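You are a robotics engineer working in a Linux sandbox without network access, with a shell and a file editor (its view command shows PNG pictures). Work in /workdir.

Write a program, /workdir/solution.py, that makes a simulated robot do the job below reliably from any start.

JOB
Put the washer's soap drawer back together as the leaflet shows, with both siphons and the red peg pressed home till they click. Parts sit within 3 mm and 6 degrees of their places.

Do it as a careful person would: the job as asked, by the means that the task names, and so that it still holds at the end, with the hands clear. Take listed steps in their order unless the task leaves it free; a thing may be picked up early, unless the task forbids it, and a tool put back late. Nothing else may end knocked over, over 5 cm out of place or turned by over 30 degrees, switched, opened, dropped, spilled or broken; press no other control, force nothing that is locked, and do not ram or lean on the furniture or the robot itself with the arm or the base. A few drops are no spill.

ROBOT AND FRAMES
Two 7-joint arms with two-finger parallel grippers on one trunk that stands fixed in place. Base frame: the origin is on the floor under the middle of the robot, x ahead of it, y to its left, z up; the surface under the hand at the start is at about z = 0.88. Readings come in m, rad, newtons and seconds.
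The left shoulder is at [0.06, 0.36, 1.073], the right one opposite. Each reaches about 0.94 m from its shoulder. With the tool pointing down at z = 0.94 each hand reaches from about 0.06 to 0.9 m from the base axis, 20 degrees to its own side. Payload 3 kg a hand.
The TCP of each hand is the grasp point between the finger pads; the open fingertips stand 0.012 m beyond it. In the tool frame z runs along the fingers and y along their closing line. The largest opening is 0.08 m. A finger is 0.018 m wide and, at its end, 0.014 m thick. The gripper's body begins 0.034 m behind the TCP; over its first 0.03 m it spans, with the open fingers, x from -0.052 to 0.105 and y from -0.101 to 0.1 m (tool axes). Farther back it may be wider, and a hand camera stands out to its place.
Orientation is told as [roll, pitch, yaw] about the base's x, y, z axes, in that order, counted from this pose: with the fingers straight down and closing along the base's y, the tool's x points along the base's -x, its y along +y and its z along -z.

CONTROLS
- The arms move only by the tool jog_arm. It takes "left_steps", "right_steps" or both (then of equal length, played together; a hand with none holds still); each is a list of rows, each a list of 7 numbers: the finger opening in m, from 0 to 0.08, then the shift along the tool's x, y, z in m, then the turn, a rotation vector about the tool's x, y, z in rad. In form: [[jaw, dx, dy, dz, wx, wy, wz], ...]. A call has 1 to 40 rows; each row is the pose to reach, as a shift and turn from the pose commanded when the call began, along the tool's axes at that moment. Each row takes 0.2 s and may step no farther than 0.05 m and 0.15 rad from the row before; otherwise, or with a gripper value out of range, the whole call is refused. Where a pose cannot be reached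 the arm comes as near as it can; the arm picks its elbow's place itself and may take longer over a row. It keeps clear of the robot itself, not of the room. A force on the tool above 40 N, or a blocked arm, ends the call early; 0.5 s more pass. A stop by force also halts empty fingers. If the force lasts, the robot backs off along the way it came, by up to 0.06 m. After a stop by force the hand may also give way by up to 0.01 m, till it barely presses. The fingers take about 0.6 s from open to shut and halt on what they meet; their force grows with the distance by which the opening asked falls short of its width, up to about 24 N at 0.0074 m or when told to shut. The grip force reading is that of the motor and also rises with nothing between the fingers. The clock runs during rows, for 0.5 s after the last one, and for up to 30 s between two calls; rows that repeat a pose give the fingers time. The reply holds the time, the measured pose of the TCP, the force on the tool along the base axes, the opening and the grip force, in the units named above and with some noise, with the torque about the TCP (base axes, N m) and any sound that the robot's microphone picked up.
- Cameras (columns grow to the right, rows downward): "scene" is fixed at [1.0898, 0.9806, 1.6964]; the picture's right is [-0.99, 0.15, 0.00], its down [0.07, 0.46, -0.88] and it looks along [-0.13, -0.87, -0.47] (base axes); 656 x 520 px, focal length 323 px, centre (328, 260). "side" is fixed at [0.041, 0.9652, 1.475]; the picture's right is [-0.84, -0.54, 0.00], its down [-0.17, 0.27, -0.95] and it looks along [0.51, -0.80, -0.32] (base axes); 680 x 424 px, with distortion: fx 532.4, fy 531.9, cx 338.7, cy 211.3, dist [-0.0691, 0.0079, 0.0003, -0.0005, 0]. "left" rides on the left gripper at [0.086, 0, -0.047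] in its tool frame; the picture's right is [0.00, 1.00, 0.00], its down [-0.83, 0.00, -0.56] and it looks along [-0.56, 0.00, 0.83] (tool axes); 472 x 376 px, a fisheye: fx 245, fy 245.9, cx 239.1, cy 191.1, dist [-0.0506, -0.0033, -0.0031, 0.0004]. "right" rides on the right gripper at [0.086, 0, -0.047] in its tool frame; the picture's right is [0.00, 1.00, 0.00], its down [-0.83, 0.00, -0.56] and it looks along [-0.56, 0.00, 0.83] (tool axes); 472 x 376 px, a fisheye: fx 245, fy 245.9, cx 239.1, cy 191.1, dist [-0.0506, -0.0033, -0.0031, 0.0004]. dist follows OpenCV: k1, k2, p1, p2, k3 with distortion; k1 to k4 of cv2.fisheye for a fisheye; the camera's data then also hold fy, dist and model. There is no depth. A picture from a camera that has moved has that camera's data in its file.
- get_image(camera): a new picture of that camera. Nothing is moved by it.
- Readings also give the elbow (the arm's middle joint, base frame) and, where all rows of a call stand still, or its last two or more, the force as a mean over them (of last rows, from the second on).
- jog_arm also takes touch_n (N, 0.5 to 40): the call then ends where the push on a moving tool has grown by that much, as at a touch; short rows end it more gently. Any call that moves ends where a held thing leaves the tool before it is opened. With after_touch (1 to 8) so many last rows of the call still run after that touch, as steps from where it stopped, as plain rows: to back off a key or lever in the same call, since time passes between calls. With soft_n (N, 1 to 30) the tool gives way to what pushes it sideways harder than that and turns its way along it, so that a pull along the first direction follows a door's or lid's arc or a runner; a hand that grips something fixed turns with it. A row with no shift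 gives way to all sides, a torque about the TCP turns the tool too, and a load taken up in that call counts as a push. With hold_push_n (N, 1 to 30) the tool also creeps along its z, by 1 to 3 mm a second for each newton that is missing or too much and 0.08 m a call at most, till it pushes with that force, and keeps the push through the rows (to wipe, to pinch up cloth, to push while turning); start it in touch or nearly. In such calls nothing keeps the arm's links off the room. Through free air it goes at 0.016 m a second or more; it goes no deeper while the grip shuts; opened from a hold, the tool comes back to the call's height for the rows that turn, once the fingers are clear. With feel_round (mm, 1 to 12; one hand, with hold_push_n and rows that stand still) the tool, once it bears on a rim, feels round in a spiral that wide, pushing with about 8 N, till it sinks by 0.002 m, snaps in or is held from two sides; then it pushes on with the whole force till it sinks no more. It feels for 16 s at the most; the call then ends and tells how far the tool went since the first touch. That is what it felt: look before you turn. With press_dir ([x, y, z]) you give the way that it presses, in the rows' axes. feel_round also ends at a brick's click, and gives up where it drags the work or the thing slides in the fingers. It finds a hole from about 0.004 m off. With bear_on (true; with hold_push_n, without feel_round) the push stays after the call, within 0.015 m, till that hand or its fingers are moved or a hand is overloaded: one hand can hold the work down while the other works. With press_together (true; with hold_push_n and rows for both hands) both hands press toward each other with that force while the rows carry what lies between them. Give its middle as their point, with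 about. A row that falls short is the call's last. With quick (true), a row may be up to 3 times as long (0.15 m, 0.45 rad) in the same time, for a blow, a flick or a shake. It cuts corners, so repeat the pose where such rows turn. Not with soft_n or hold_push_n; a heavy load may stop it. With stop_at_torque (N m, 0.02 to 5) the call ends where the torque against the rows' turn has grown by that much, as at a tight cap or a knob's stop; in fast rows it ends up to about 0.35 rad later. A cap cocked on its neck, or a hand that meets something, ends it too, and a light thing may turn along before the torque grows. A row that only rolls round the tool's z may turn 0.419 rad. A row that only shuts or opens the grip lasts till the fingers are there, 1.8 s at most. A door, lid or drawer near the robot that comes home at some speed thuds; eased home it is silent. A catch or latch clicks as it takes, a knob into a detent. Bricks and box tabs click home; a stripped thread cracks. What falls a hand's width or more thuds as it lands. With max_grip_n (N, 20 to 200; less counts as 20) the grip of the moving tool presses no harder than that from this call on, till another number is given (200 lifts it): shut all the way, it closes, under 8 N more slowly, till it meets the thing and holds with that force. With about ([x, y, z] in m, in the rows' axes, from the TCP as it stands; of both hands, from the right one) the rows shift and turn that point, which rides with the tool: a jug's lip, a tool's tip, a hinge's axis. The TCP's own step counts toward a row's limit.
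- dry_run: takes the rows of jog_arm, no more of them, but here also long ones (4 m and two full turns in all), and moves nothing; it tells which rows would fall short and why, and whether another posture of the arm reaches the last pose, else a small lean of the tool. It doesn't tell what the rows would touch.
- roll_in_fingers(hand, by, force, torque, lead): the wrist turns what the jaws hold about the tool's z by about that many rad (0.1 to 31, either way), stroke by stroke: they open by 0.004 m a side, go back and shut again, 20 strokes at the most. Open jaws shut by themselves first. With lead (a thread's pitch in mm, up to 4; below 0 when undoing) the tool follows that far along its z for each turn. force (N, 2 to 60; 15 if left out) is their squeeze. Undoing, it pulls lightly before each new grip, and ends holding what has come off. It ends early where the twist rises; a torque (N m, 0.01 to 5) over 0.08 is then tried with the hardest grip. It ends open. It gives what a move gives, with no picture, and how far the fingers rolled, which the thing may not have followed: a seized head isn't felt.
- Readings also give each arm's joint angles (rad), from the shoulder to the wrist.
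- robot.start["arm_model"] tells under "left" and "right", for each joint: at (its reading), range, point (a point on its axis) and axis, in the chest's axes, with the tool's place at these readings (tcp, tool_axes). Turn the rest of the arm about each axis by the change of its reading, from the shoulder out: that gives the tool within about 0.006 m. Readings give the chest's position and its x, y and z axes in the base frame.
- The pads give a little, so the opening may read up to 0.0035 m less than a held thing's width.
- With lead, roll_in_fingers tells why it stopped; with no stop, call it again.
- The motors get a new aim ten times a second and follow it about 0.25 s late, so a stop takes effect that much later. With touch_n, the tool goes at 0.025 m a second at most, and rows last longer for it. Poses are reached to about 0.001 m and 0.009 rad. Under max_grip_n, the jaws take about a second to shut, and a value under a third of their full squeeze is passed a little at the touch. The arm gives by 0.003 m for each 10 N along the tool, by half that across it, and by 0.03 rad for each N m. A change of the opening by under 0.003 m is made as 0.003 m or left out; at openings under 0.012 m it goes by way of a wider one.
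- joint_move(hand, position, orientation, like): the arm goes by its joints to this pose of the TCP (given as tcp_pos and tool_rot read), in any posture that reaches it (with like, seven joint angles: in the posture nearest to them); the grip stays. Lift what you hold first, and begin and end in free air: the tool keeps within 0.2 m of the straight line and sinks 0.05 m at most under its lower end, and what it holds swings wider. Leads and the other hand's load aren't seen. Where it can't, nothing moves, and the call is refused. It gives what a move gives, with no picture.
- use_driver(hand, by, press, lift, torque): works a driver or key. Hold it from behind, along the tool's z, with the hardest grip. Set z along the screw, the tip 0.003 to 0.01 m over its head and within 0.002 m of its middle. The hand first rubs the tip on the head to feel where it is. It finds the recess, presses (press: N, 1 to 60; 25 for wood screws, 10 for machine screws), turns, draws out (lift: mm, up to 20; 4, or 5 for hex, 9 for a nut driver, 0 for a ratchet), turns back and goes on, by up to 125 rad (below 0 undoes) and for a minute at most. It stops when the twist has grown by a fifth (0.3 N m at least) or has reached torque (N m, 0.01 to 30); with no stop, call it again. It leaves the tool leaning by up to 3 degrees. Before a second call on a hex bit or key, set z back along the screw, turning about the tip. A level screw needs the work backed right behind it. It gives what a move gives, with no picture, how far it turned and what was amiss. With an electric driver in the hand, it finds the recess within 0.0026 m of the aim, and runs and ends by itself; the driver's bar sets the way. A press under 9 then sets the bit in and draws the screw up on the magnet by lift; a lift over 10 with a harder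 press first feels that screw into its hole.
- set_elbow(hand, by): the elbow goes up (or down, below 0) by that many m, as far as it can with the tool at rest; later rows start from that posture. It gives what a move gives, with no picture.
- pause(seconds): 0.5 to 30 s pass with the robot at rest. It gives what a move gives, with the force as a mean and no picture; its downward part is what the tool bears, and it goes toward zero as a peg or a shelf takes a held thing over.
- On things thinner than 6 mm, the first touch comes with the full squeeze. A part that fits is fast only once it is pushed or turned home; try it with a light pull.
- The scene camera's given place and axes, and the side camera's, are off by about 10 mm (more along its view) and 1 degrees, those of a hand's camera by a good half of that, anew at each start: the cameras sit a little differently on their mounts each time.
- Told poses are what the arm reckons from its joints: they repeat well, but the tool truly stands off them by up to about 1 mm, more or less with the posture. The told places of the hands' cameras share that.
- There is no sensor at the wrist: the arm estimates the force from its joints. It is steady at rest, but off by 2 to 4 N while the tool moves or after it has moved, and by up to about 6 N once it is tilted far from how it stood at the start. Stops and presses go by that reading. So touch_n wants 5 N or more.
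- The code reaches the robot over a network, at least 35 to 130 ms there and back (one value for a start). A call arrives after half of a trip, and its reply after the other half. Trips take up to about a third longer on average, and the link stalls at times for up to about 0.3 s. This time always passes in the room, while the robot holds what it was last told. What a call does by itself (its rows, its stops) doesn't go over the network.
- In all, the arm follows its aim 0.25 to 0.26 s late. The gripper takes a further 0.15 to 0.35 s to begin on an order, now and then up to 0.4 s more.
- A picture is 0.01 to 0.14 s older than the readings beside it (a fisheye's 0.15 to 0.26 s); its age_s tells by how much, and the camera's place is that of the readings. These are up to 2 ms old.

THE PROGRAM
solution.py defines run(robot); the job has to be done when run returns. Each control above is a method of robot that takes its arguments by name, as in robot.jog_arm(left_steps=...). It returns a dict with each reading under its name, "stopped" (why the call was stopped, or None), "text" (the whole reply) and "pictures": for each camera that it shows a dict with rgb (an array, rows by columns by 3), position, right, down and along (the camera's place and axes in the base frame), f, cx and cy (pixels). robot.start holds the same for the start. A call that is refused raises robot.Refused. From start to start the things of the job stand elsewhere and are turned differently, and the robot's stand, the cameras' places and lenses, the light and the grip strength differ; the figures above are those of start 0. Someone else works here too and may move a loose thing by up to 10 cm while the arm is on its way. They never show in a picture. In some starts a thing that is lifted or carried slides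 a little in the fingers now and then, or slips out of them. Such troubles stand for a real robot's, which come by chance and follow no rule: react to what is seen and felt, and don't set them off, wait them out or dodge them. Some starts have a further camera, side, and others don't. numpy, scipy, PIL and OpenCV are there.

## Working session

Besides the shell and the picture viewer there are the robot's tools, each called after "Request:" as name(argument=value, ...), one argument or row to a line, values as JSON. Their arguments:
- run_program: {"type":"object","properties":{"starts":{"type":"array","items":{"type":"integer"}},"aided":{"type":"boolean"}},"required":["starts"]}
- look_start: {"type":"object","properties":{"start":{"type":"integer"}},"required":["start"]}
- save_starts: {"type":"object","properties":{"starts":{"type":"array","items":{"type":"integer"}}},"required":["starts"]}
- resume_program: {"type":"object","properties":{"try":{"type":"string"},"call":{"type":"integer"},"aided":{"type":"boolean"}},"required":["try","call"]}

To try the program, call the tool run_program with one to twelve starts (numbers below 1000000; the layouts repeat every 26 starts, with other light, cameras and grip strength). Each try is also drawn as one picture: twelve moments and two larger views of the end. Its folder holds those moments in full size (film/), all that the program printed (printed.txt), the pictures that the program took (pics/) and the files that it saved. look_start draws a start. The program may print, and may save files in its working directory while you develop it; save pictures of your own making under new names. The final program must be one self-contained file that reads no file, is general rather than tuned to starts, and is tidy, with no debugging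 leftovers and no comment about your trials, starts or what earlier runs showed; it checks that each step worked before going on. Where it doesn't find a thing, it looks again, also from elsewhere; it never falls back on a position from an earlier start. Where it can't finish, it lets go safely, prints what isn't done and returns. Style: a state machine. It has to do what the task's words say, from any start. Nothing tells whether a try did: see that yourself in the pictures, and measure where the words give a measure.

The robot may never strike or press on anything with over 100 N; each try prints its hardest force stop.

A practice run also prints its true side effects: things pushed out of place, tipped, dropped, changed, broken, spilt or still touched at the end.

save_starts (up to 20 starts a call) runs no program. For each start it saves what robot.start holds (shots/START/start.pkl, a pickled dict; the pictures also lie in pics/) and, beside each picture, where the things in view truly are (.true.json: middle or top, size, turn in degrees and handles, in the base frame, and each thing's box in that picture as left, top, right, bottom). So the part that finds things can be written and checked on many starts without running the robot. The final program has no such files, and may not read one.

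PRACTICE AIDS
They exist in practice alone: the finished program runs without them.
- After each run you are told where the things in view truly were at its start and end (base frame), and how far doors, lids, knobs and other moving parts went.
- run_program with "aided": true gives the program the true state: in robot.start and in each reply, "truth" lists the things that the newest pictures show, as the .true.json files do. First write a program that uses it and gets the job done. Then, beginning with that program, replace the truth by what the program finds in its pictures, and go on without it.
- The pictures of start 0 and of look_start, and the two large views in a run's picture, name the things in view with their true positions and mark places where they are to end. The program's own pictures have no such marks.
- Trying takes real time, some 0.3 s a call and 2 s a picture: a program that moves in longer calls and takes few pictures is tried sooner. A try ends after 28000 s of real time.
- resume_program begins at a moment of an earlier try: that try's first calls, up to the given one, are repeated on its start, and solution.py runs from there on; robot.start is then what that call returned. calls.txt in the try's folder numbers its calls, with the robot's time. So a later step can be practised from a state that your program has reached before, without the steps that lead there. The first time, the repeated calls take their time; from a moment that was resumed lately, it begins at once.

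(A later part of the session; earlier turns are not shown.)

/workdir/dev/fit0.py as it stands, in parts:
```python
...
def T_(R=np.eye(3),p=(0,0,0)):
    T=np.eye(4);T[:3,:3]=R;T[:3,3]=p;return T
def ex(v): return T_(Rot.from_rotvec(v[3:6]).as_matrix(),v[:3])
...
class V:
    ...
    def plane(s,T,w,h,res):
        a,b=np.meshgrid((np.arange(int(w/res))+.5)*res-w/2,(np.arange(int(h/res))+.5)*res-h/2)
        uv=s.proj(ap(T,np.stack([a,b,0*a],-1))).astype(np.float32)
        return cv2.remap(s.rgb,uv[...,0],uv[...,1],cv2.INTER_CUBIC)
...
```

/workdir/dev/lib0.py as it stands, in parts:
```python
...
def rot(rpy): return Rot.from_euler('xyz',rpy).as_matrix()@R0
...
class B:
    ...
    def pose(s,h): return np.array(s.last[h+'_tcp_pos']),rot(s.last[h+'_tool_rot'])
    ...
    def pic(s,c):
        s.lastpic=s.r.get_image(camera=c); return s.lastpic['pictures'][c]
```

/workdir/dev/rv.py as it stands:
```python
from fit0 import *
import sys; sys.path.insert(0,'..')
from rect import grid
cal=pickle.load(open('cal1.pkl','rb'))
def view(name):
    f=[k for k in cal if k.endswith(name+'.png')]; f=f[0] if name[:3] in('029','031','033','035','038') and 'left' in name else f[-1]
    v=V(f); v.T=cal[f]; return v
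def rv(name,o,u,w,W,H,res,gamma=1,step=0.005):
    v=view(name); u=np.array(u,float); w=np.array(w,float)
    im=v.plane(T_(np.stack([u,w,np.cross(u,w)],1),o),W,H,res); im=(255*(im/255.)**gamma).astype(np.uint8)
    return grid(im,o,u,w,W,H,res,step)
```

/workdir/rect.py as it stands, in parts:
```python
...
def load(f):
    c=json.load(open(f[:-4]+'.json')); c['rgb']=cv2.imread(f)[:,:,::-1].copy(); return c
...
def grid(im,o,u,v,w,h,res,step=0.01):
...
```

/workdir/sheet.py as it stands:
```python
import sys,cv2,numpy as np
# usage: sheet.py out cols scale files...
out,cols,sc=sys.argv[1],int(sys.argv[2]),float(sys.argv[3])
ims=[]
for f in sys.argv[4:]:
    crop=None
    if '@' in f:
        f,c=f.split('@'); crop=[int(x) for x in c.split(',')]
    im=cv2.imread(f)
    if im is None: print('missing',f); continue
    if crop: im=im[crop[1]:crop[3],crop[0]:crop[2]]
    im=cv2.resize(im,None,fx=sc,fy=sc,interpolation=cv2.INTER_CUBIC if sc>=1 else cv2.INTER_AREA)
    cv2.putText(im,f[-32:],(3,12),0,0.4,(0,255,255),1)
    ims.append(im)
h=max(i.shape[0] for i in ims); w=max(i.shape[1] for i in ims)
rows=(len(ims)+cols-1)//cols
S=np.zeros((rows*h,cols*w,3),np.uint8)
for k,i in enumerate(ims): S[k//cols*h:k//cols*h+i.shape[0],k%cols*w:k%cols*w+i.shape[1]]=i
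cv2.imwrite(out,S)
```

View /workdir/v/a.png

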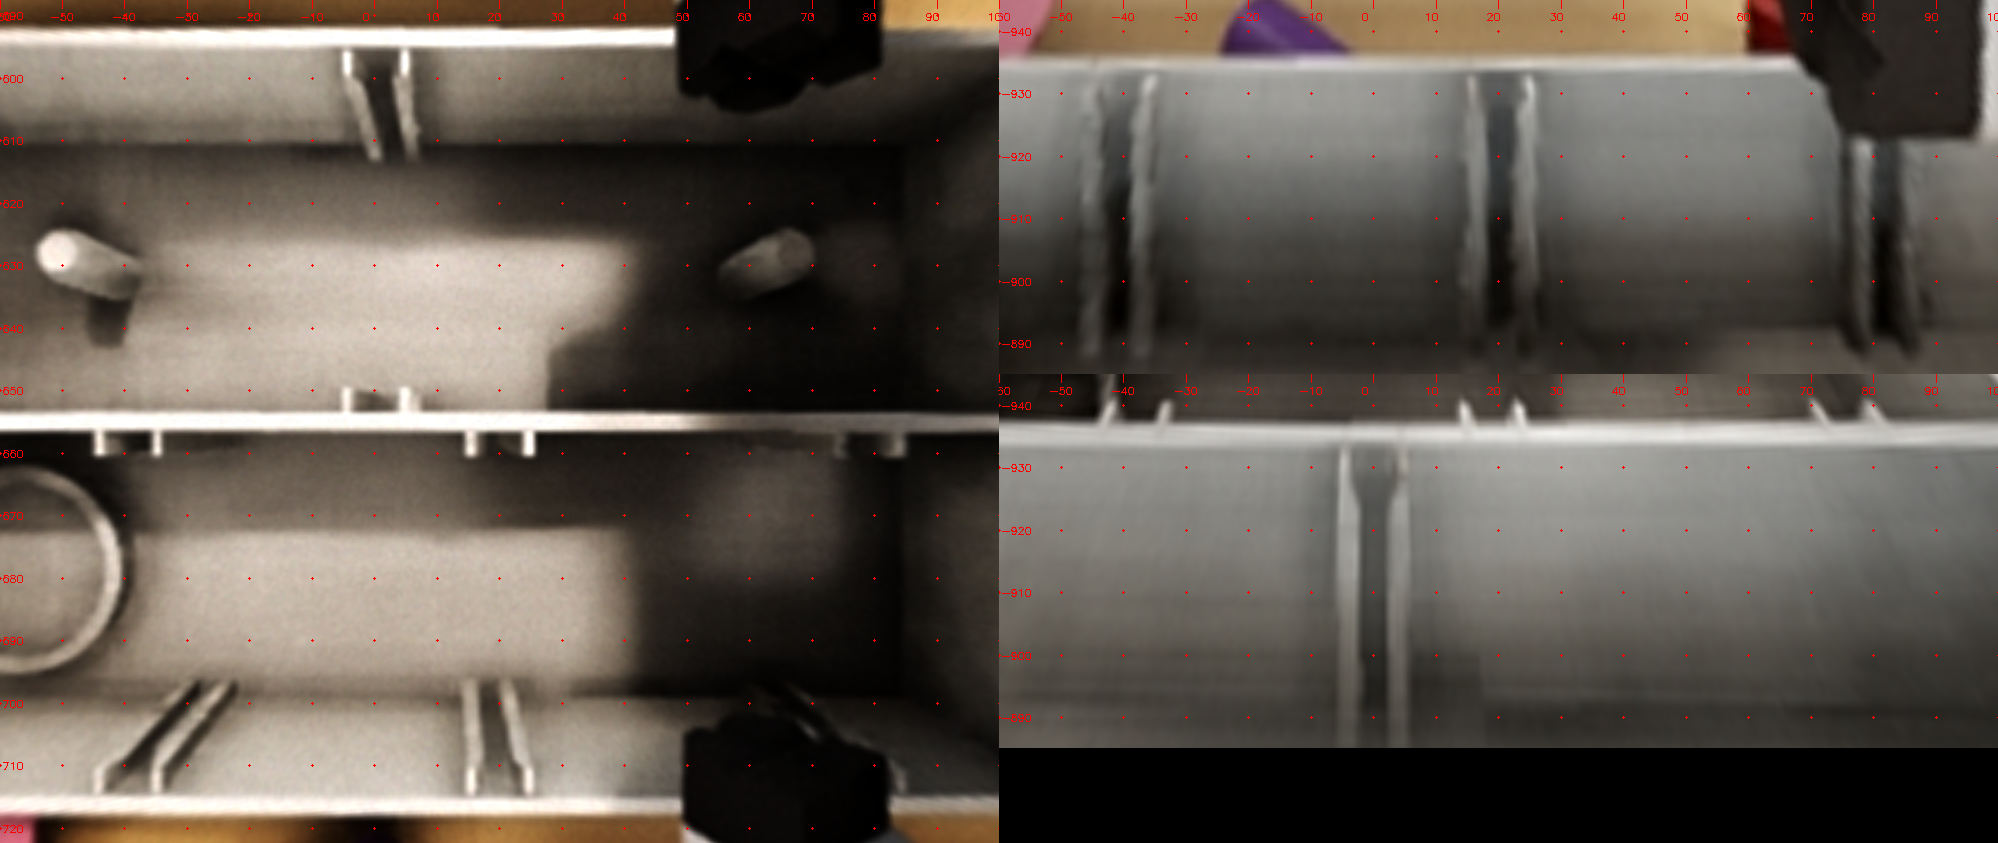

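View /workdir/v/b.png

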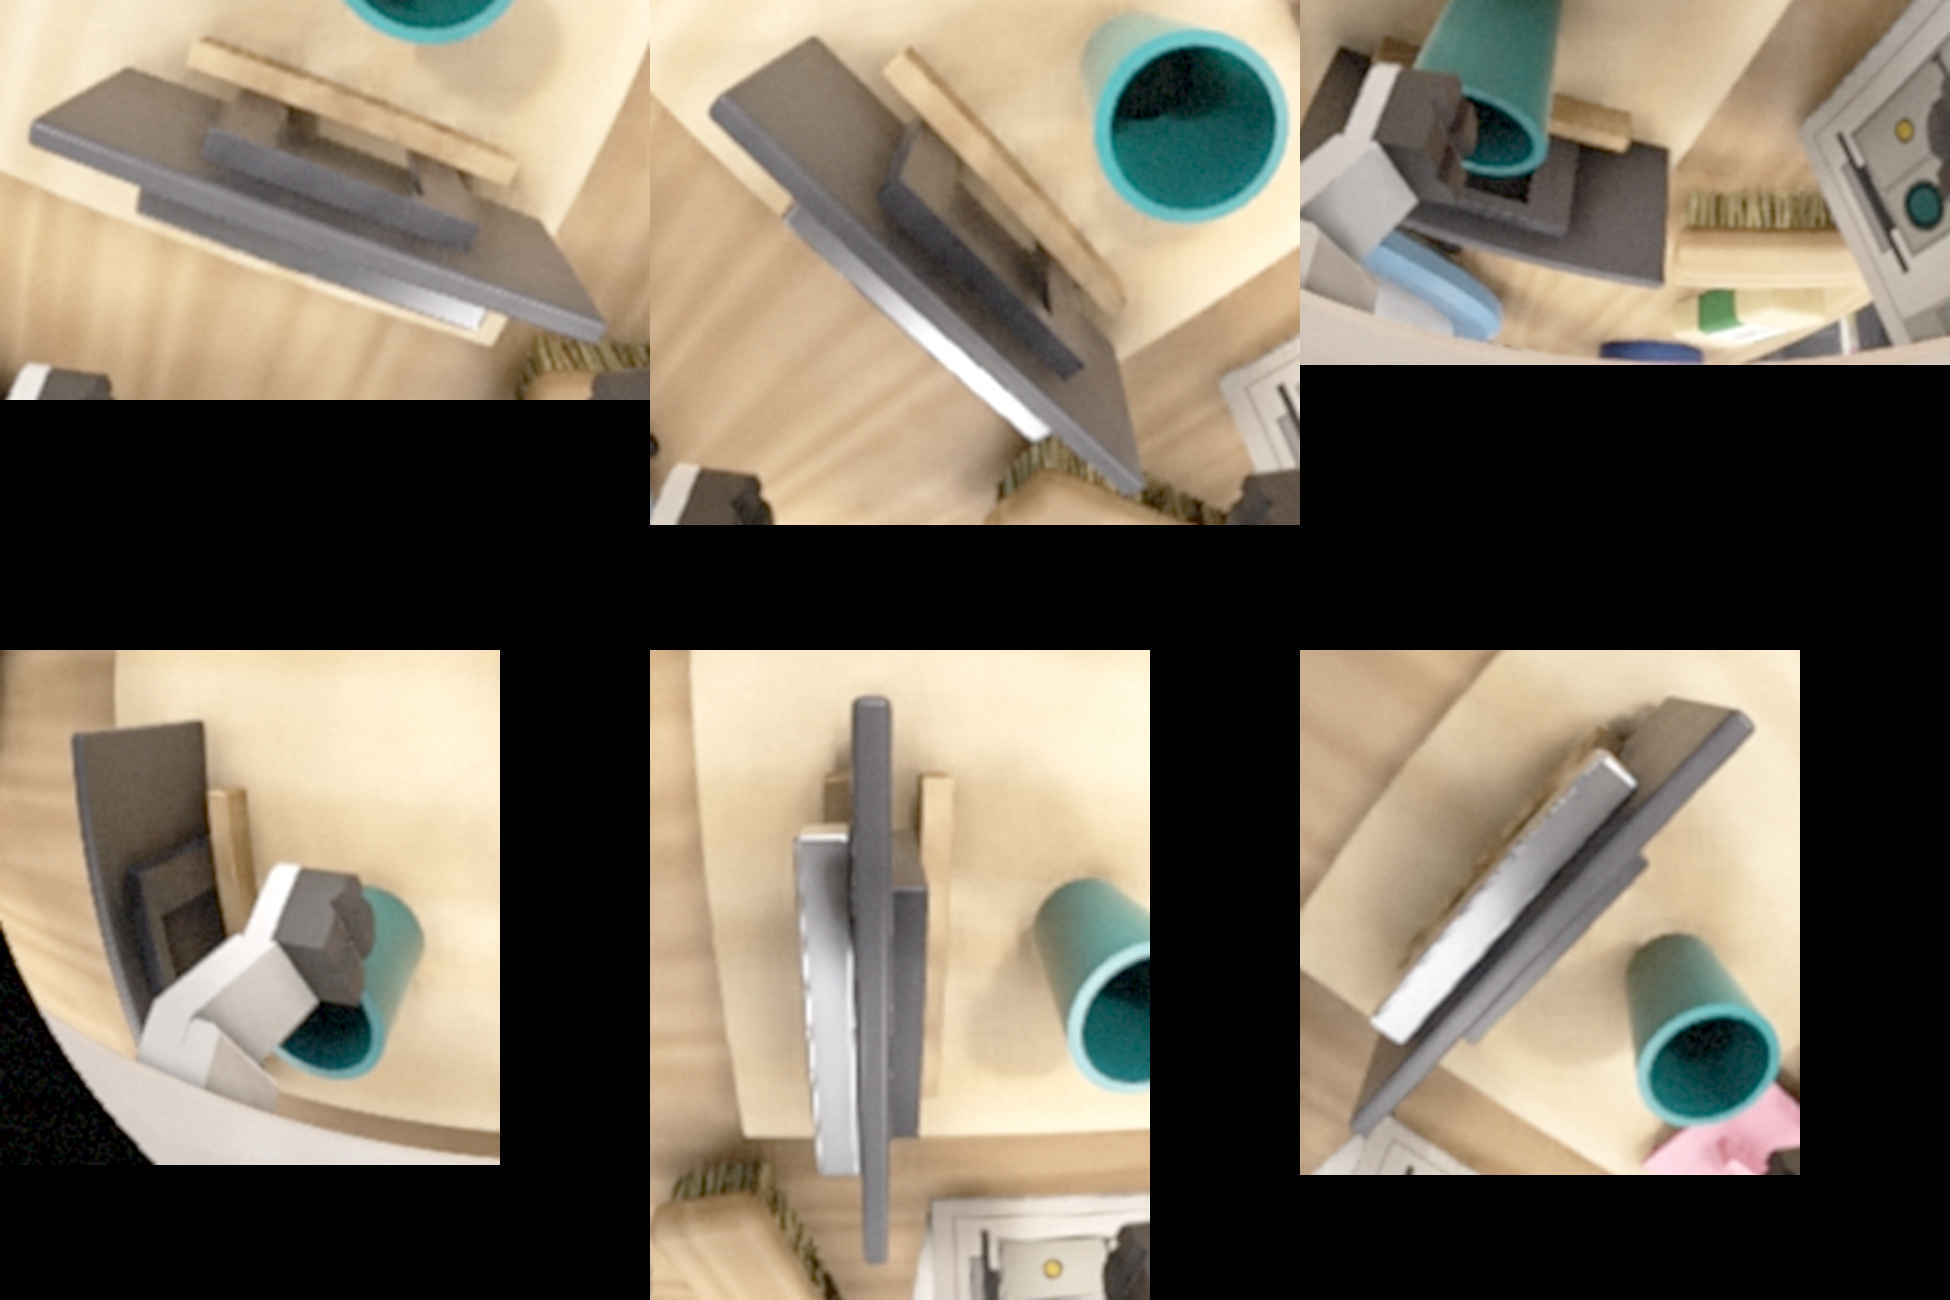

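```bash
cd /workdir; cat dev/lib0.py > solution.py; cat >> solution.py <<'E'
def frame(z,x):
    z=np.array(z,float); z/=np.linalg.norm(z); x=np.array(x,float); x-=z*(x@z); x/=np.linalg.norm(x); return np.stack([x,np.cross(z,x),z],1)
def run(robot):
    b=B(robot); log=[]
    def go(h,p,R,**k):
        q0=b.last[h+'_joint angles']; P0=b.pose(h); t0=b.last['clock']
        r=b.go(h,p,R,**k); P=b.pose(h)
        e=np.linalg.norm(P[0]-p); log.append((h,q0,P0,np.array(p),R,r[h+'_joint angles'],P,r['clock']-t0))
        if e>0.003: print('short',h,p,round(e,3),r['text'].split('chest axes')[1][60:300], r['text'].split('clock')[0])
        return r
    go('left',[0.5,0.36,1.3],rot([0,0,0])); go('right',[0.5,-0.36,1.3],rot([0,0,0]))
    rng=np.random.default_rng(0)
    for h,s in (('left',1),('right',-1)):
        for k in range(14):
            p=[rng.uniform(.4,.68),s*rng.uniform(0.0,.45),rng.uniform(1.25,1.35)]
            R=Rot.from_rotvec([*rng.normal(0,.35,2),0]).as_matrix()@rot([0,0,rng.uniform(-1.5,1.5)])
            go(h,p,R)
            if k%5==0: go(h,p,R,hold=10)
        go(h,[0.5,s*0.36,1.3],rot([0,0,0]))
    r=robot.dry_run(left_steps=[[0.08,-0.2,-0.2,0.1,0,0,0],[0.08,-0.4,-0.4,0.2,0,0,0]]); print(r)
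    r=robot.dry_run(left_steps=[[0.08,0,0,0,0,0,2.0],[0.08,0,0,0,0,0,3.5],[0.08,0,0,0,0,0,5.0]]); print(r)
    r=robot.dry_run(left_steps=[[0.08,0,-0.6,0,0,0,0]]); print(r)
    r=go('left',[0.55,0.06,1.2],frame([0,-1,0],[0,0,1]),jaw=0.01); print(r['text'])
    r=go('right',[0.55,-0.06,1.2],frame([0,1,0],[0,0,1]),jaw=0.03); print(r['text'])
    b.pic('left'); b.pic('right')
    r=go('left',[0.55,-0.03,1.2],frame([0,-1,0],[0,0,1])); print(r['text'])
    b.pic('left'); b.pic('right'); b.pic('scene')
    r=go('left',[0.55,0.12,1.2],frame([0,-1,0],[0,0,1]))
    # right hand seen from the left camera
    for z,x,j in (([0,0,-1],[-1,0,0],0.08),([0,0,-1],[-1,0,0],0.02),([0,0,-1],[0,-1,0],0.08),([0,0,-1],[0,-1,0],0.02),([0,0,-1],[0,-1,0],0.0)):
        go('right',[0.55,-0.06,1.10],frame(z,x),jaw=j,hold=4)
        R=frame([0,-0.83,0.56],[0,0,1]); R=frame([0,-0.94,0.34],[0,0,1])
        go('left',[0.55,0.075,1.11],R,jaw=0.08,hold=3); b.pic('left'); b.pic('right')
    r=robot.joint_move(hand='left',position=[0.55,0.3,1.25],orientation=[0,0,0]); b.last=r; print(r['text'])
    r=robot.set_elbow(hand='left',by=-0.05); b.last=r; print(r['text'])
    r=go('left',[0.55,0.3,1.25],rot([0,0,0]),hold=10); print(r['left_joint angles'])
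    pickle.dump(log,open('log.pkl','wb'))
E
```

```text
(no output)
```

Request:
run_program(
  starts=[0],
  aided=true,
)

```text
start 0: the program ran to its end; ended at 146 s after 73 calls; force stops 0; side effects: none; picture: runs/007_start0/film.png
truly, at the start (base frame, m): divider middle [0.605, 0.26, 0.919], turned -90.0 degrees; divider middle [0.605, 0.2, 0.919], turned -90.0 degrees; liquid gate middle [0.685, 0.26, 0.919], turned -90.0 degrees; fluff sieve middle [0.685, 0.2, 0.919], turned -90.0 degrees; softener cover middle [0.765, -0.105, 0.902], turned -90.0 degrees; measuring beaker middle [0.731, -0.186, 0.916], turned -109.0 degrees; drawer front middle [0.735, -0.253, 0.921], turned -90.0 degrees; softener siphon middle [0.763, -0.013, 0.898], turned -47.0 degrees; bleach siphon middle [0.646, 0.229, 0.898], turned 25.0 degrees; release peg middle [0.77, 0.09, 0.906], turned -90.0 degrees; crank washer crank middle [0.6, -0.36, 1.099], turned to -0.0 degrees (shut 0.0, open 360.0); wringer top roller middle [0.68, 0.52, 1.079], turned to -0.0 degrees (shut 0.0, open 360.0); wringer crank middle [0.695, 0.52, 1.025], turned to 0.0 degrees (shut 0.0, open 360.0); dispenser body middle [0.655, 0.008, 0.912], turned -90.0 degrees; drawer board middle [0.68, 0.0, 0.891], turned -90.0 degrees; crank washer middle [0.6, -0.572, 1.0], turned 90.0 degrees
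truly, at the end (base frame, m): divider middle [0.605, 0.26, 0.919], turned -90.0 degrees; divider middle [0.605, 0.2, 0.919], turned -90.0 degrees; liquid gate middle [0.685, 0.26, 0.919], turned -90.0 degrees; fluff sieve middle [0.685, 0.2, 0.919], turned -90.0 degrees; softener cover middle [0.765, -0.105, 0.902], turned -90.0 degrees; measuring beaker middle [0.731, -0.186, 0.916], turned -109.0 degrees; drawer front middle [0.735, -0.253, 0.921], turned -90.0 degrees; softener siphon middle [0.763, -0.013, 0.898], turned -47.0 degrees; bleach siphon middle [0.646, 0.229, 0.898], turned 25.0 degrees; release peg middle [0.77, 0.09, 0.906], turned -90.0 degrees; dispenser body middle [0.655, 0.008, 0.912], turned -90.0 degrees; drawer board middle [0.68, 0.0, 0.891], turned -90.0 degrees; crank washer crank middle [0.6, -0.36, 1.099], turned to -0.0 degrees (shut 0.0, open 360.0); wringer top roller middle [0.68, 0.52, 1.079], turned to -0.0 degrees (shut 0.0, open 360.0); wringer crank middle [0.695, 0.52, 1.025], turned to 0.0 degrees (shut 0.0, open 360.0); drawer leaflet middle [0.938, -0.021, 1.023], turned -93.0 degrees
truly, parts that move: crank washer crank turns from 0 (shut) to 360 (open) degrees: -0 at the start, -0 to -0 on the way, -0 at the end; wringer top roller turns from 0 (shut) to 360 (open) degrees: -0 at the start, -0 to -0 on the way, -0 at the end; wringer crank turns from 0 (shut) to 360 (open) degrees: 0 at the start, 0 to 0 on the way, 0 at the end
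 turn about the tool's z of: [1.047, -5.236]
chest position: [-0.0001, 0.0001, 1.0729]
chest axes: [[1.0, 0.0, 0.0], [0.0, 1.0, 0.0], [0.0, 0.0, 1.0]]
clock: 115.0
left_tcp_pos: [0.5505, -0.031, 1.2003]
left_tool_rot: [1.138, 1.571, 2.71]
left_contact_force: [0.1, 0.2, 1.0]
left_ft_torque: [0.04, 0.15, -0.02]
left_gripper_width: 0.0091
left_finger_force: 0.0
left_joint angles: [0.396, 0.019, 0.019, 2.119, 1.803, 1.222, 0.965]
left_elbow: [0.141, 0.324, 1.3871]
right_tcp_pos: [0.5504, -0.0603, 1.1993]
right_tool_rot: [-0.052, 1.569, -1.621]
right_contact_force: [-2.0, 0.6, -2.7]
right_ft_torque: [0.59, 0.13, -0.12]
right_gripper_width: 0.03
right_finger_force: 0.1
right_joint angles: [-1.239, -0.365, 1.326, 2.236, 1.904, 1.698, 1.031]
right_elbow: [0.1049, -0.245, 1.3749]
left joints allow a turn about the tool's z of: [4.538, -1.047]
chest position: [-0.0001, -0.0001, 1.0729]
chest axes: [[1.0, -0.0001, 0.0], [0.0001, 1.0, 0.0], [0.0, 0.0, 1.0]]
clock: 141.3
left_tcp_pos: [0.5501, 0.3, 1.2505]
left_tool_rot: [0.002, -0.004, -0.002]
left_contact_force: [0.6, -1.2, 0.1]
left_ft_torque: [0.16, 0.02, -0.04]
left_gripper_width: 0.0794
left_finger_force: 0.1
left_joint angles: [-0.949, -0.36, 0.885, 1.831, 0.274, 1.543, -0.106]
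left_elbow: [0.076, 0.272, 1.3869]
right_tcp_pos: [0.55, -0.0596, 1.1]
right_tool_rot: [-0.002, 0.004, 1.576]
right_contact_force: [-0.1, -0.6, 0.0]
right_ft_torque: [0.43, 0.25, 0.02]
right_gripper_width: 0.0
right_finger_force: 18.0
right_joint angles: [-1.25, -0.581, 1.56, 1.883, 0.6, 1.316, -1.438]
right_elbow: [0.084, -0.1701, 1.3368]
chest position: [-0.0001, 0.0, 1.0729]
chest axes: [[1.0, 0.0, 0.0], [0.0, 1.0, 0.0], [0.0, 0.0, 1.0]]
clock: 142.7
left_tcp_pos: [0.5501, 0.2995, 1.2502]
left_tool_rot: [-0.002, -0.002, -0.001]
left_contact_force: [0.2, -0.5, -0.4]
left_ft_torque: [-0.09, -0.02, -0.03]
left_gripper_width: 0.0794
left_finger_force: 0.1
left_joint angles: [-1.422, -0.716, 1.07, 1.796, 0.621, 1.707, -0.382]
left_elbow: [0.1062, 0.1739, 1.338]
right_tcp_pos: [0.5501, -0.0598, 1.0999]
right_tool_rot: [-0.002, 0.004, 1.576]
right_contact_force: [-0.8, -0.6, -0.1]
right_ft_torque: [0.44, 0.13, 0.14]
right_gripper_width: 0.0
right_finger_force: 17.9
right_joint angles: [-1.25, -0.581, 1.56, 1.883, 0.6, 1.316, -1.438]
right_elbow: [0.084, -0.1701, 1.3368]
chest position: [0.0, -0.0002, 1.0729]
chest axes: [[1.0, -0.0001, -0.0001], [0.0001, 1.0, 0.0001], [0.0001, -0.0001, 1.0]]
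[-1.422, -0.712, 1.072, 1.796, 0.62, 1.705, -0.38]
```

```bash
cd /workdir; head -c 3500 runs/007_start0/printed.txt; ls runs/007_start0 ; R=runs/007_start0/pics; python3 sheet.py v/a.png 3 1.35 $(ls $R/*left.png | sed -n '2,8p') $(ls $R/*right.png | sed -n '3p;5p')
```

```text
short left [0.6657042289825743, 0.20702031268909324, 1.3257728845308292] 0.048  
short right [0.6122262806597999, -0.23074142546793514, 1.3429104220797008] 0.041 -0.0003, 1.0]] 
short right [0.6122262806597999, -0.23074142546793514, 1.3429104220797008] 0.042  
short right [0.6267190172555778, -0.25221417840278365, 1.2788421214431211] 0.01 , 1.0]] 
short right [0.6685417399552839, -0.1662319849912564, 1.3052611510521288] 0.071  
short right [0.6642643995437855, -0.057067696017561495, 1.3364778295400774] 0.023 , 1.0]] 
{'stopped': None, 'text': 'left hand would fall short: row 2 (row 2: the arm is stretched; short by 0.218 m and 0.0 rad; no clear posture reaches the last pose from here)', 'left hand would fall short': 'row 2 (row 2: the arm is stretched; short by 0.218 m and 0.0 rad; no clear posture reaches the last pose from here)', 'truth': [{'name': 'divider', 'centre': [0.605, 0.26, 0.919], 'size': [0.004, 0.057, 0.06], 'yaw': -90.0, 'tilt': 0, 'foot_top_z': [0.889, 0.949]}, {'name': 'divider', 'centre': [0.605, 0.2, 0.919], 'size': [0.004, 0.057, 0.06], 'yaw': -90.0, 'tilt': 0, 'foot_top_z': [0.889, 0.949]}, {'name': 'liquid gate', 'centre': [0.685, 0.26, 0.919], 'size': [0.004, 0.057, 0.06], 'yaw': -90.0, 'tilt': 0, 'foot_top_z': [0.889, 0.949]}, {'name': 'fluff sieve', 'centre': [0.685, 0.2, 0.919], 'size': [0.004, 0.057, 0.06], 'yaw': -90.0, 'tilt': 0, 'foot_top_z': [0.889, 0.949]}, {'name': 'softener cover', 'centre': [0.765, -0.105, 0.902], 'size': [0.06, 0.063, 0.027], 'yaw': -90.0, 'tilt':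 0, 'foot_top_z': [0.889, 0.916]}, {'name': 'measuring beaker', 'centre': [0.731, -0.186, 0.916], 'size': [0.042, 0.042, 0.055], 'yaw': -109.0, 'tilt': 0, 'foot_top_z': [0.889, 0.944]}, {'name': 'drawer front', 'centre': [0.735, -0.253, 0.921], 'size': [0.027, 0.144, 0.064], 'yaw': -90.0, 'tilt': 0, 'foot_top_z': [0.889, 0.953]}, {'name': 'softener siphon', 'centre': [0.763, -0.013, 0.898], 'size': [0.019, 0.019, 0.039], 'yaw': -47.0, 'tilt': 90, 'foot_top_z': [0.889, 0.908]}, {'name': 'bleach siphon', 'centre': [0.646, 0.229, 0.898], 'size': [0.019, 0.019, 0.039], 'yaw': 25.0, 'tilt': 90, 'foot_top_z': [0.889, 0.908]}, {'name': 'release peg', 'centre': [0.77, 0.09, 0.906], 'size': [0.018, 0.018, 0.035], 'yaw': -90.0, 'tilt': 180, 'foot_top_z': [0.889, 0.924]}, {'name': 'crank washer crank', 'centre': [0.6, -0.36, 1.099], 'handles': [[0.6, -0.345, 1.11]], 'moves': 'turns', 'axis': [0.0, 1.0, 0.0], 'pivot': [0.6, -0.39, 1.04], 'now': -0.0, 'shut_open': [0.0, 360.0]}, {'name': 'wringer top roller', 'centre': [0.68, 0.52, 1.079], 'moves': 'turns', 'axis': [1.0, 0.0, 0.0], 'pivot': [0.68, 0.52, 1.079], 'now': -0.0, 'shut_open': [0.0, 360.0]}, {'name': 'wringer crank', 'centre': [0.695, 0.52, 1.025], 'handles': [[0.945, 0.52, 1.12]], 'moves': 'turns', 'axis': [1.0, 0.0, 0.0], 'pivot': [0.68, 0.52, 1.02], 'now': 0.0, 'shut_open': [0.0, 360.0]}, {'name': 'crank washer', 'centre': [0.6, -0.572, 1.0], 'size': [0.355, 0.34, 0.241], 'yaw': 90.0, 'tilt': 0, 'foot_top_z': [0.88, 1.12]}], 'pictures': {}}
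{'stopped': None, 'text': 'left hand would fall short: row 3 (row 3: joint 7 at its end (1 is at the shoulder); short by 0.002 m and 0.192 rad; another posture of the arm reaches the last pose)', 'left hand would fall short': 'row 3 (row 3: joint 7 at its end (1 is at the shoulder); short by 0.002 m and 0.192 rad; another posture of the arm reaches the last pose)', 'truth': [{'name': 'divider', 'centre': [0.605, 0.26, 0.919], 'size': [0.004, 0.057, 0.06],calls.txt
film
film.png
log.pkl
pics
printed.txt
solution.py
```

View /workdir/v/a.png

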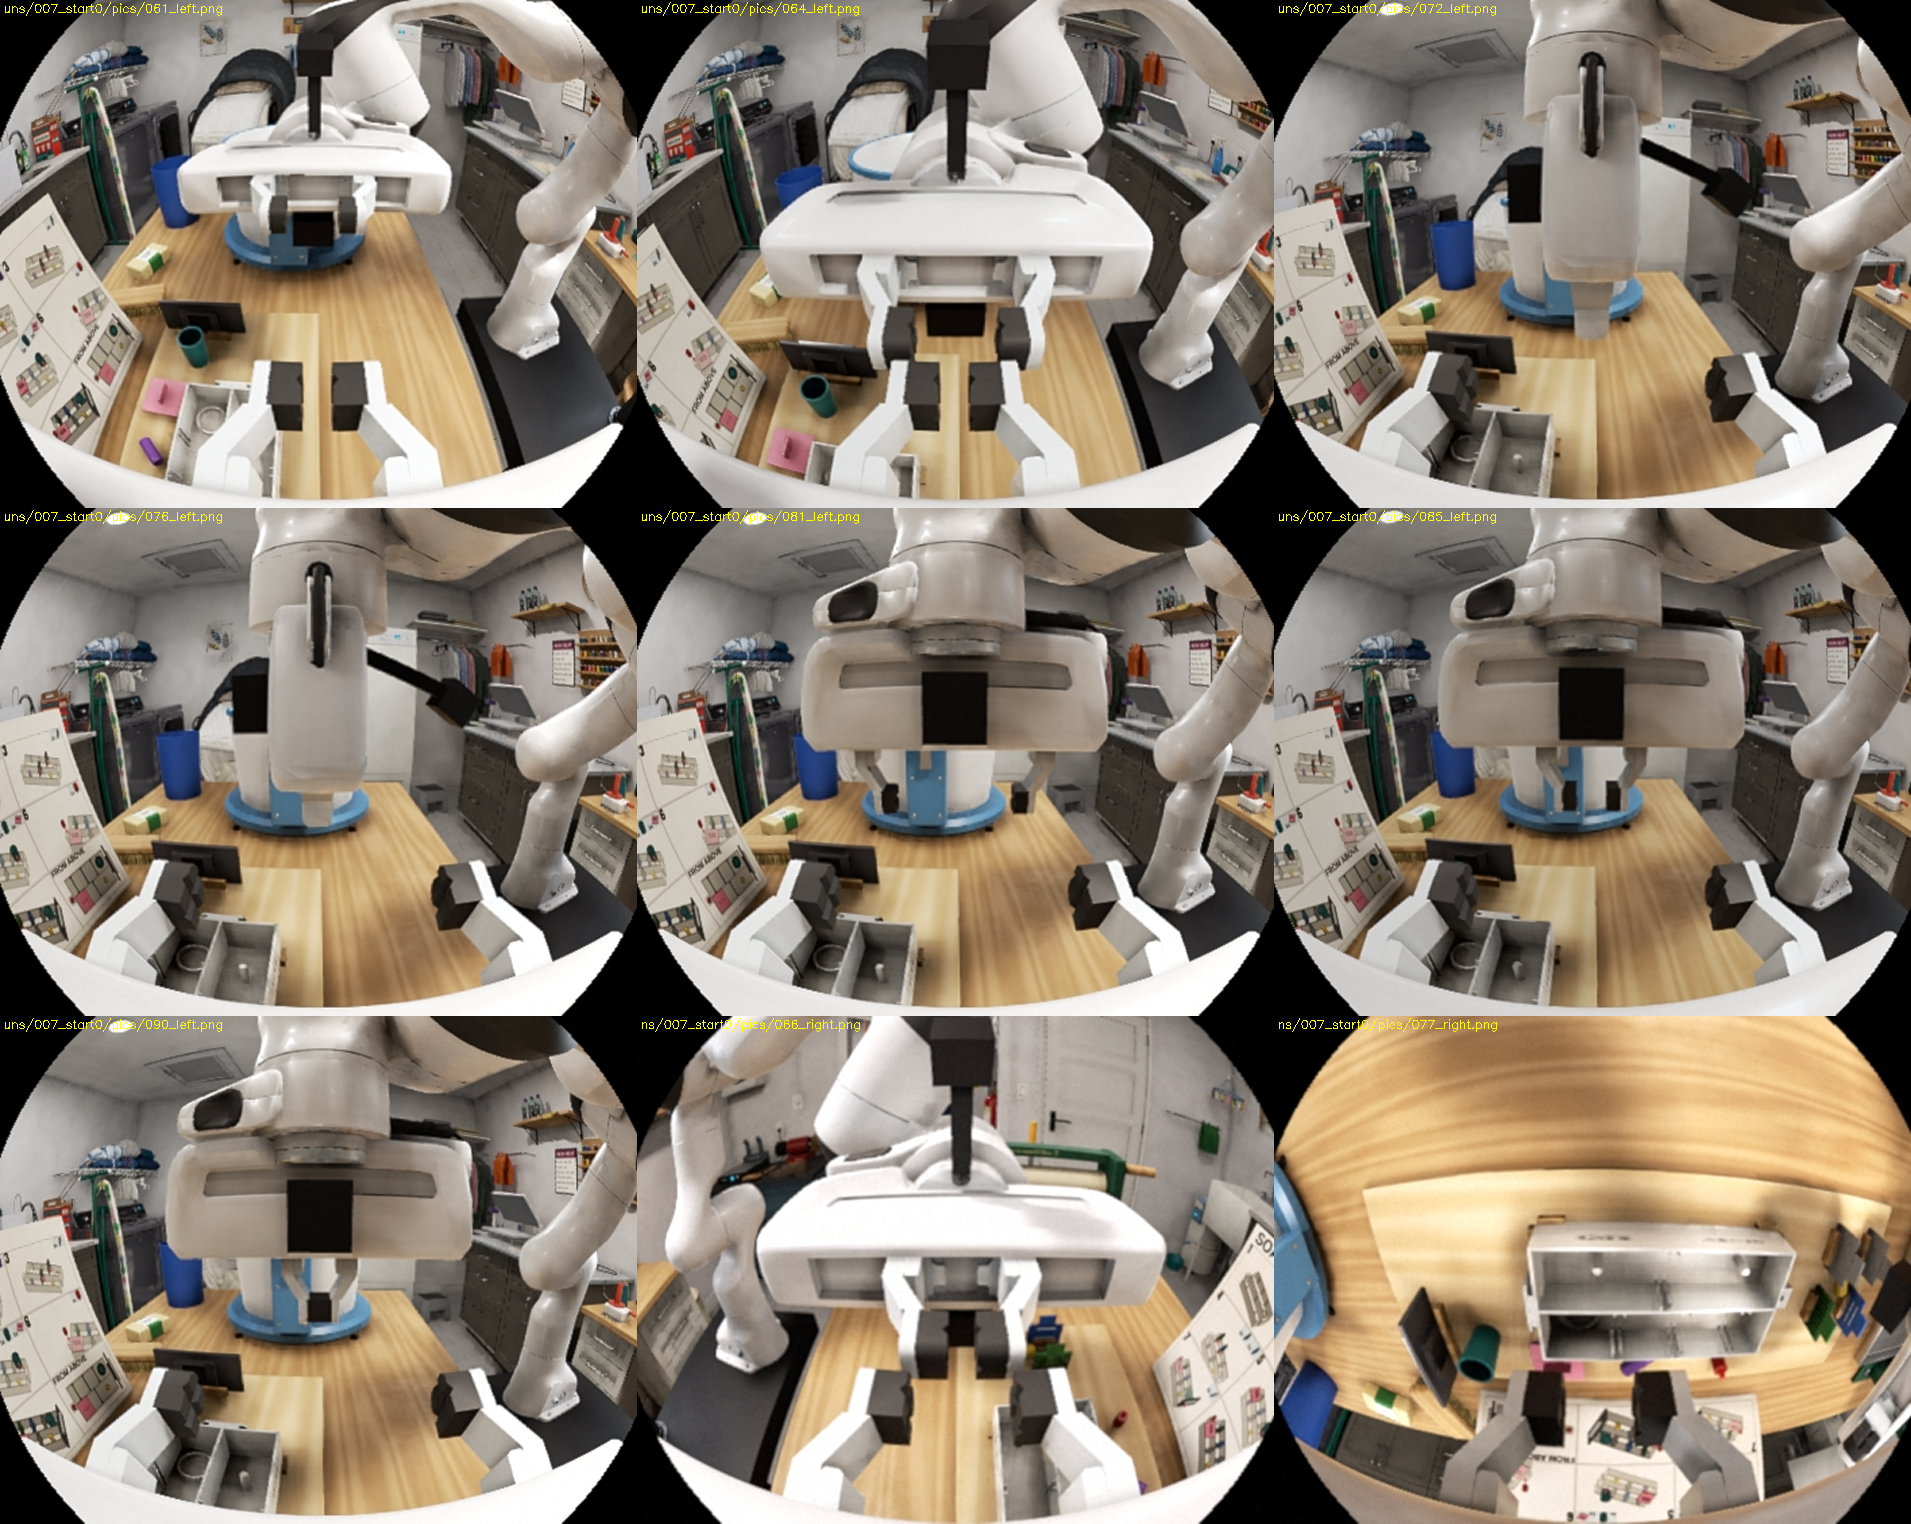

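```bash
cd /workdir/dev; python3 - <<'E'
from rv import *
he=pickle.load(open('he0.pkl','rb'))
def rv2(f,o,u,w,W,H,res):
    v=V('../runs/007_start0/pics/'+f+'.png'); v.T=v.T0@ex(he[v.hand]); u=np.array(u,float); w=np.array(w,float)
    TCP=np.array([0.55,-0.06,1.1]); v.T[:3,3]-=TCP
    im=v.plane(T_(np.stack([u,w,np.cross(u,w)],1),o),W,H,res); im=(255*(im/255.)**0.7).astype(np.uint8)
    return grid(im,o,u,w,W,H,res,0.01)
a=rv2('076_left',[0,0,0.06],[-1,0,0],[0,0,-1],0.24,0.18,0.00025)
b=rv2('076_left',[0,0.095,0.06],[-1,0,0],[0,0,-1],0.24,0.18,0.00025)
c=rv2('085_left',[0,0.009,0.06],[-1,0,0],[0,0,-1],0.24,0.18,0.00025)
d=rv2('085_left',[0,0.052,0.06],[-1,0,0],[0,0,-1],0.24,0.18,0.00025)
cv2.imwrite('../v/a.png',np.vstack([np.hstack([a,b]),np.hstack([c,d])])[:,:,::-1])
E
cat > kin0.py <<'E'
import numpy as np,pickle
from scipy.spatial.transform import Rotation as Rot
st=pickle.load(open('../shots/0/start.pkl','rb'))
def fk(h,q):
    m=st['arm_model'][h]; R=np.eye(3); p=np.array([0,0,1.0729]); A=[];Pn=[]
    for i in range(7):
        a=np.array(m['axis'][i]); a/=np.linalg.norm(a); c=np.array(m['point'][i]); A.append(R@a); Pn.append(R@c+p)
        Q=Rot.from_rotvec(a*(q[i]-m['at'][i])).as_matrix(); p=p+R@(c-Q@c); R=R@Q
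    t=R@np.array(m['tcp'])+p; A=np.array(A);Pn=np.array(Pn)
    return t,R@np.array(m['tool_axes']).T,np.vstack([np.cross(A,t-Pn).T,A.T]),Pn
E
python3 - <<'E'
from kin0 import *
np.set_printoptions(precision=3,suppress=True,linewidth=150)
log=pickle.load(open('../runs/007_start0/log.pkl','rb'))
for h,q0,P0,p,R,q1,P1,dt in log:
    q=np.array(q0); rv=Rot.from_matrix(P0[1].T@R).as_rotvec()
    for k in range(1,41):
        pk=P0[0]+(p-P0[0])*k/40; Rk=P0[1]@Rot.from_rotvec(rv*k/40).as_matrix()
        for _ in range(2):
            t,Rr,J,_=fk(h,q); e=np.r_[pk-t,Rot.from_matrix(Rk@Rr.T).as_rotvec()]
            q=q+J.T@np.linalg.solve(J@J.T+1e-4*np.eye(6),e)
    t,Rr,J,_=fk(h,q1)
    print(h[0],np.array(q1),np.array(q1)-q,round(dt,1),round(np.linalg.norm(t-P1[0])*1000,1),round(np.linalg.norm(p-P1[0])*1000,1))
E
```

```text
l [ 0.026 -0.333 -0.021  1.834 -0.007  1.641  0.007] [-0.002  0.     0.001 -0.002  0.     0.002  0.   ] 1.9 0.2 0.5
r [ 0.061 -0.333 -0.047  1.836 -0.016  1.641  0.014] [-0.003  0.001  0.003  0.     0.     0.002 -0.001] 2.1 1.0 0.4
l [ 0.052 -0.07   0.4    1.719 -0.093  1.333  1.712] [-0.004 -0.002  0.003  0.004 -0.002 -0.004  0.005] 2.8 1.3 1.0
l [ 0.052 -0.063  0.4    1.71  -0.091  1.344  1.698] [-0.001  0.005 -0.    -0.005 -0.     0.007 -0.008] 2.8 0.7 1.0
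l [ 0.342 -0.288 -0.372  1.864  0.356  1.346 -1.564] [ 0.005 -0.    -0.006  0.001  0.003  0.001 -0.001] 5.0 0.8 0.6
l [0.48  0.274 0.026 1.15  0.117 1.431 0.627] [-0.016  0.004  0.022 -0.001 -0.015  0.001  0.003] 3.3 0.8 2.3
l [ 0.501 -0.312  0.091  1.993 -0.497  1.539  1.068] [-0.011 -0.003  0.01   0.004  0.005 -0.004  0.003] 2.2 0.8 1.3
l [ 0.471 -0.145 -0.19   1.6    0.236  1.435  0.728] [-0.014 -0.001  0.015  0.002 -0.    -0.005  0.   ] 2.2 0.7 0.8
l [ 0.515  0.148 -0.134  1.365 -0.134  1.777 -0.211] [-0.011  0.004  0.016 -0.007 -0.005  0.011 -0.001] 2.5 0.9 0.8
l [ 0.511  0.138 -0.136  1.381 -0.129  1.761 -0.213] [-0.002 -0.005 -0.     0.009  0.002 -0.006 -0.005] 2.8 0.7 1.0
l [ 0.449 -0.489 -0.241  2.019 -0.737  1.306 -0.22 ] [ 0.052 -0.008 -0.036  0.    -0.023  0.016  0.02 ] 2.3 0.4 0.8
l [ 0.361  0.438 -0.15   0.869  0.361  2.295  0.756] [-0.02   0.004  0.03  -0.01  -0.01   0.004  0.006] 3.0 0.3 0.8
l [ 0.452 -0.614 -0.475  1.967  0.159  1.703 -1.248] [ 0.046 -0.023 -0.026  0.014 -0.021 -0.015  0.025] 3.8 0.5 2.0
l [ 0.459 -0.215  0.258  1.812 -0.403  1.393 -0.586] [-0.014 -0.     0.011 -0.003  0.006  0.003 -0.005] 2.5 0.2 0.5
l [ 0.283 -0.082  0.166  1.684  0.22   1.566  0.962] [-0.008 -0.002  0.008  0.001  0.001 -0.001  0.002] 4.0 0.3 0.5
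l [ 0.283 -0.082  0.166  1.686  0.22   1.564  0.96 ] [ 0.    -0.002  0.     0.003  0.    -0.003  0.   ] 2.7 0.5 0.7
l [-0.066 -0.34  -0.365  1.95   0.595  1.826  0.946] [-0.011  0.008  0.008 -0.004  0.005  0.007 -0.008] 2.8 0.7 1.2
l [ 0.086  0.23  -0.134  1.164 -0.272  2.361  1.304] [-0.008  0.001  0.009 -0.004 -0.002 -0.002  0.008] 2.8 0.4 1.2
l [ 0.449  0.693 -0.061  0.454 -0.668  2.33   0.969] [-0.196 -0.115  0.545  0.082 -0.348  0.104  0.154] 2.8 1.0 47.9
l [ 0.209 -0.344 -0.164  1.843 -0.052  1.632  0.052] [ 0.049 -0.007 -0.039  0.007 -0.011 -0.008  0.014] 2.8 0.4 1.1
r [ 0.138 -0.122 -0.164  1.539  0.204  1.927 -0.66 ] [ 0.001 -0.002  0.     0.002 -0.004 -0.    -0.001] 2.0 0.4 0.9
r [ 0.138 -0.12  -0.164  1.539  0.204  1.923 -0.66 ] [ 0.    -0.     0.001  0.002 -0.004 -0.004 -0.002] 2.7 0.3 0.9
r [-0.009  0.133 -0.33   1.52   0.616  1.548 -1.737] [-0.005 -0.001  0.004  0.004  0.002 -0.     0.001] 2.4 1.2 1.4
r [-0.515 -0.796  0.222  2.238  0.12   1.176  0.471] [ 0.014  0.004 -0.007 -0.001 -0.011 -0.001  0.012] 4.1 0.7 0.8
r [-0.131  0.311  0.251  1.126 -0.457  2.035 -1.316] [ 0.022 -0.001 -0.026 -0.001  0.007 -0.003 -0.006] 4.4 0.7 1.3
r [-0.426 -0.761  0.253  2.155  0.354  1.555  1.251] [-0.016 -0.005  0.008 -0.     0.012  0.003 -0.009] 5.2 0.9 0.4
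r [ 0.017  0.593  0.639  0.497 -0.469  2.525  1.641] [-0.334 -0.135 -0.364  0.426  0.621 -0.192  0.108] 2.2 0.5 41.5
r [ 0.019  0.592  0.637  0.499 -0.469  2.525  1.639] [ 0.004 -0.123  0.946  0.116 -0.671 -0.194  0.279] 0.8 0.2 41.5
r [-0.536 -0.323  0.592  1.655  0.48   1.754  0.892] [-0.03  -0.006  0.021 -0.002  0.007  0.006 -0.01 ] 2.3 0.6 0.9
r [-0.103  0.515  0.799  0.977 -0.283  1.827  0.41 ] [ 0.001 -0.009 -0.016  0.01   0.014 -0.009 -0.004] 2.5 1.5 0.5
r [-0.145  0.721  0.75   0.527 -0.202  2.37   0.056] [ 0.001  0.003  0.046  0.008 -0.037 -0.025  0.032] 1.8 0.4 10.1
r [ 0.07   0.721  0.555  0.422 -0.382  2.367  0.281] [-4.45   1.964  5.443 -0.562 -0.034  0.475  0.021] 1.6 0.5 70.9
r [-0.634 -0.421  0.37   2.026  0.297  1.426 -1.307] [-0.751 -1.744  0.078  3.119  0.797 -1.303 -0.009] 2.8 0.6 0.4
r [-0.634 -0.421  0.37   2.026  0.295  1.428 -1.306] [ 0.    -0.001 -0.002 -0.001  0.001  0.004 -0.   ] 2.8 0.4 0.6
r [-0.595 -0.735  0.764  2.014  0.384  1.726 -0.534] [-0.017 -0.012  0.01   0.002  0.009  0.001 -0.007] 2.1 0.2 1.4
r [-2.363 -0.726  2.054  0.497  0.848  2.056  0.457] [-0.214 -0.244 -0.198 -0.491  0.39   0.245  0.027] 2.5 0.9 22.8
r [-1.176 -0.428  0.817  1.719  0.166  1.573 -1.466] [-0.051 -0.022  0.031 -0.002  0.026  0.004 -0.025] 3.1 1.4 0.2
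r [-1.299 -0.66   0.852  1.808  0.494  1.777 -0.447] [ 0.007  0.002 -0.003  0.004 -0.    -0.005  0.009] 2.5 0.3 0.5
l [ 0.304 -0.063 -0.084  2.224  1.688  1.391  0.974] [-0.018  0.001  0.017  0.002 -0.002  0.008  0.002] 4.4 0.4 1.9
r [-1.237 -0.367  1.323  2.238  1.906  1.7    1.033] [-0.007 -0.008  0.003  0.001  0.002  0.006  0.002] 4.2 0.4 0.7
l [0.396 0.019 0.019 2.119 1.803 1.222 0.965] [-0.003  0.001  0.005 -0.002  0.001 -0.004  0.003] 1.5 0.2 1.2
l [ 0.227 -0.096 -0.143  2.258  1.607  1.491  0.979] [-0.008 -0.005  0.008  0.005  0.    -0.002  0.002] 1.8 0.5 1.1
r [-1.295 -0.895  1.424  1.854  0.885  1.506 -0.03 ] [ 0.001  0.003 -0.     0.002 -0.002 -0.002  0.005] 4.8 0.5 0.5
l [ 0.248  0.211 -0.101  2.292  1.908  1.775  0.651] [-0.003 -0.001  0.002 -0.001 -0.004 -0.003  0.001] 1.8 0.6 0.2
r [-1.297 -0.892  1.428  1.85   0.883  1.504 -0.037] [-0.002  0.002  0.002 -0.002 -0.001 -0.001 -0.004] 1.7 0.7 0.5
l [ 0.248  0.215 -0.101  2.292  1.913  1.782  0.649] [-0.001  0.003  0.    -0.001  0.002  0.004 -0.   ] 1.4 0.8 0.2
r [-1.25  -0.585  1.559  1.883  0.6    1.318 -1.433] [-0.001 -0.004  0.001 -0.002 -0.003  0.001  0.003] 4.1 0.7 0.3
l [ 0.248  0.215 -0.101  2.292  1.913  1.782  0.649] [-0.001  0.003  0.    -0.001  0.002  0.004 -0.   ] 1.3 0.8 0.2
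r [-1.246 -0.579  1.555  1.888  0.606  1.312 -1.435] [ 0.003  0.002 -0.003  0.003  0.003 -0.005  0.001] 1.8 0.4 0.4
l [ 0.248  0.213 -0.101  2.292  1.908  1.775  0.649] [-0.001  0.001  0.    -0.001 -0.003 -0.003 -0.   ] 1.4 0.6 0.8
r [-1.25  -0.581  1.559  1.883  0.599  1.316 -1.44 ] [-0.001 -0.001  0.001 -0.002 -0.003 -0.001 -0.004] 1.7 0.6 0.1
l [ 0.248  0.209 -0.099  2.297  1.92   1.777  0.646] [ 0.    -0.003  0.001  0.004  0.009 -0.001 -0.003] 1.4 0.9 0.3
l [-1.422 -0.712  1.072  1.796  0.62   1.705 -0.38 ] [ 0.003  0.002 -0.     0.002  0.    -0.004  0.   ] 2.8 0.9 0.7
```

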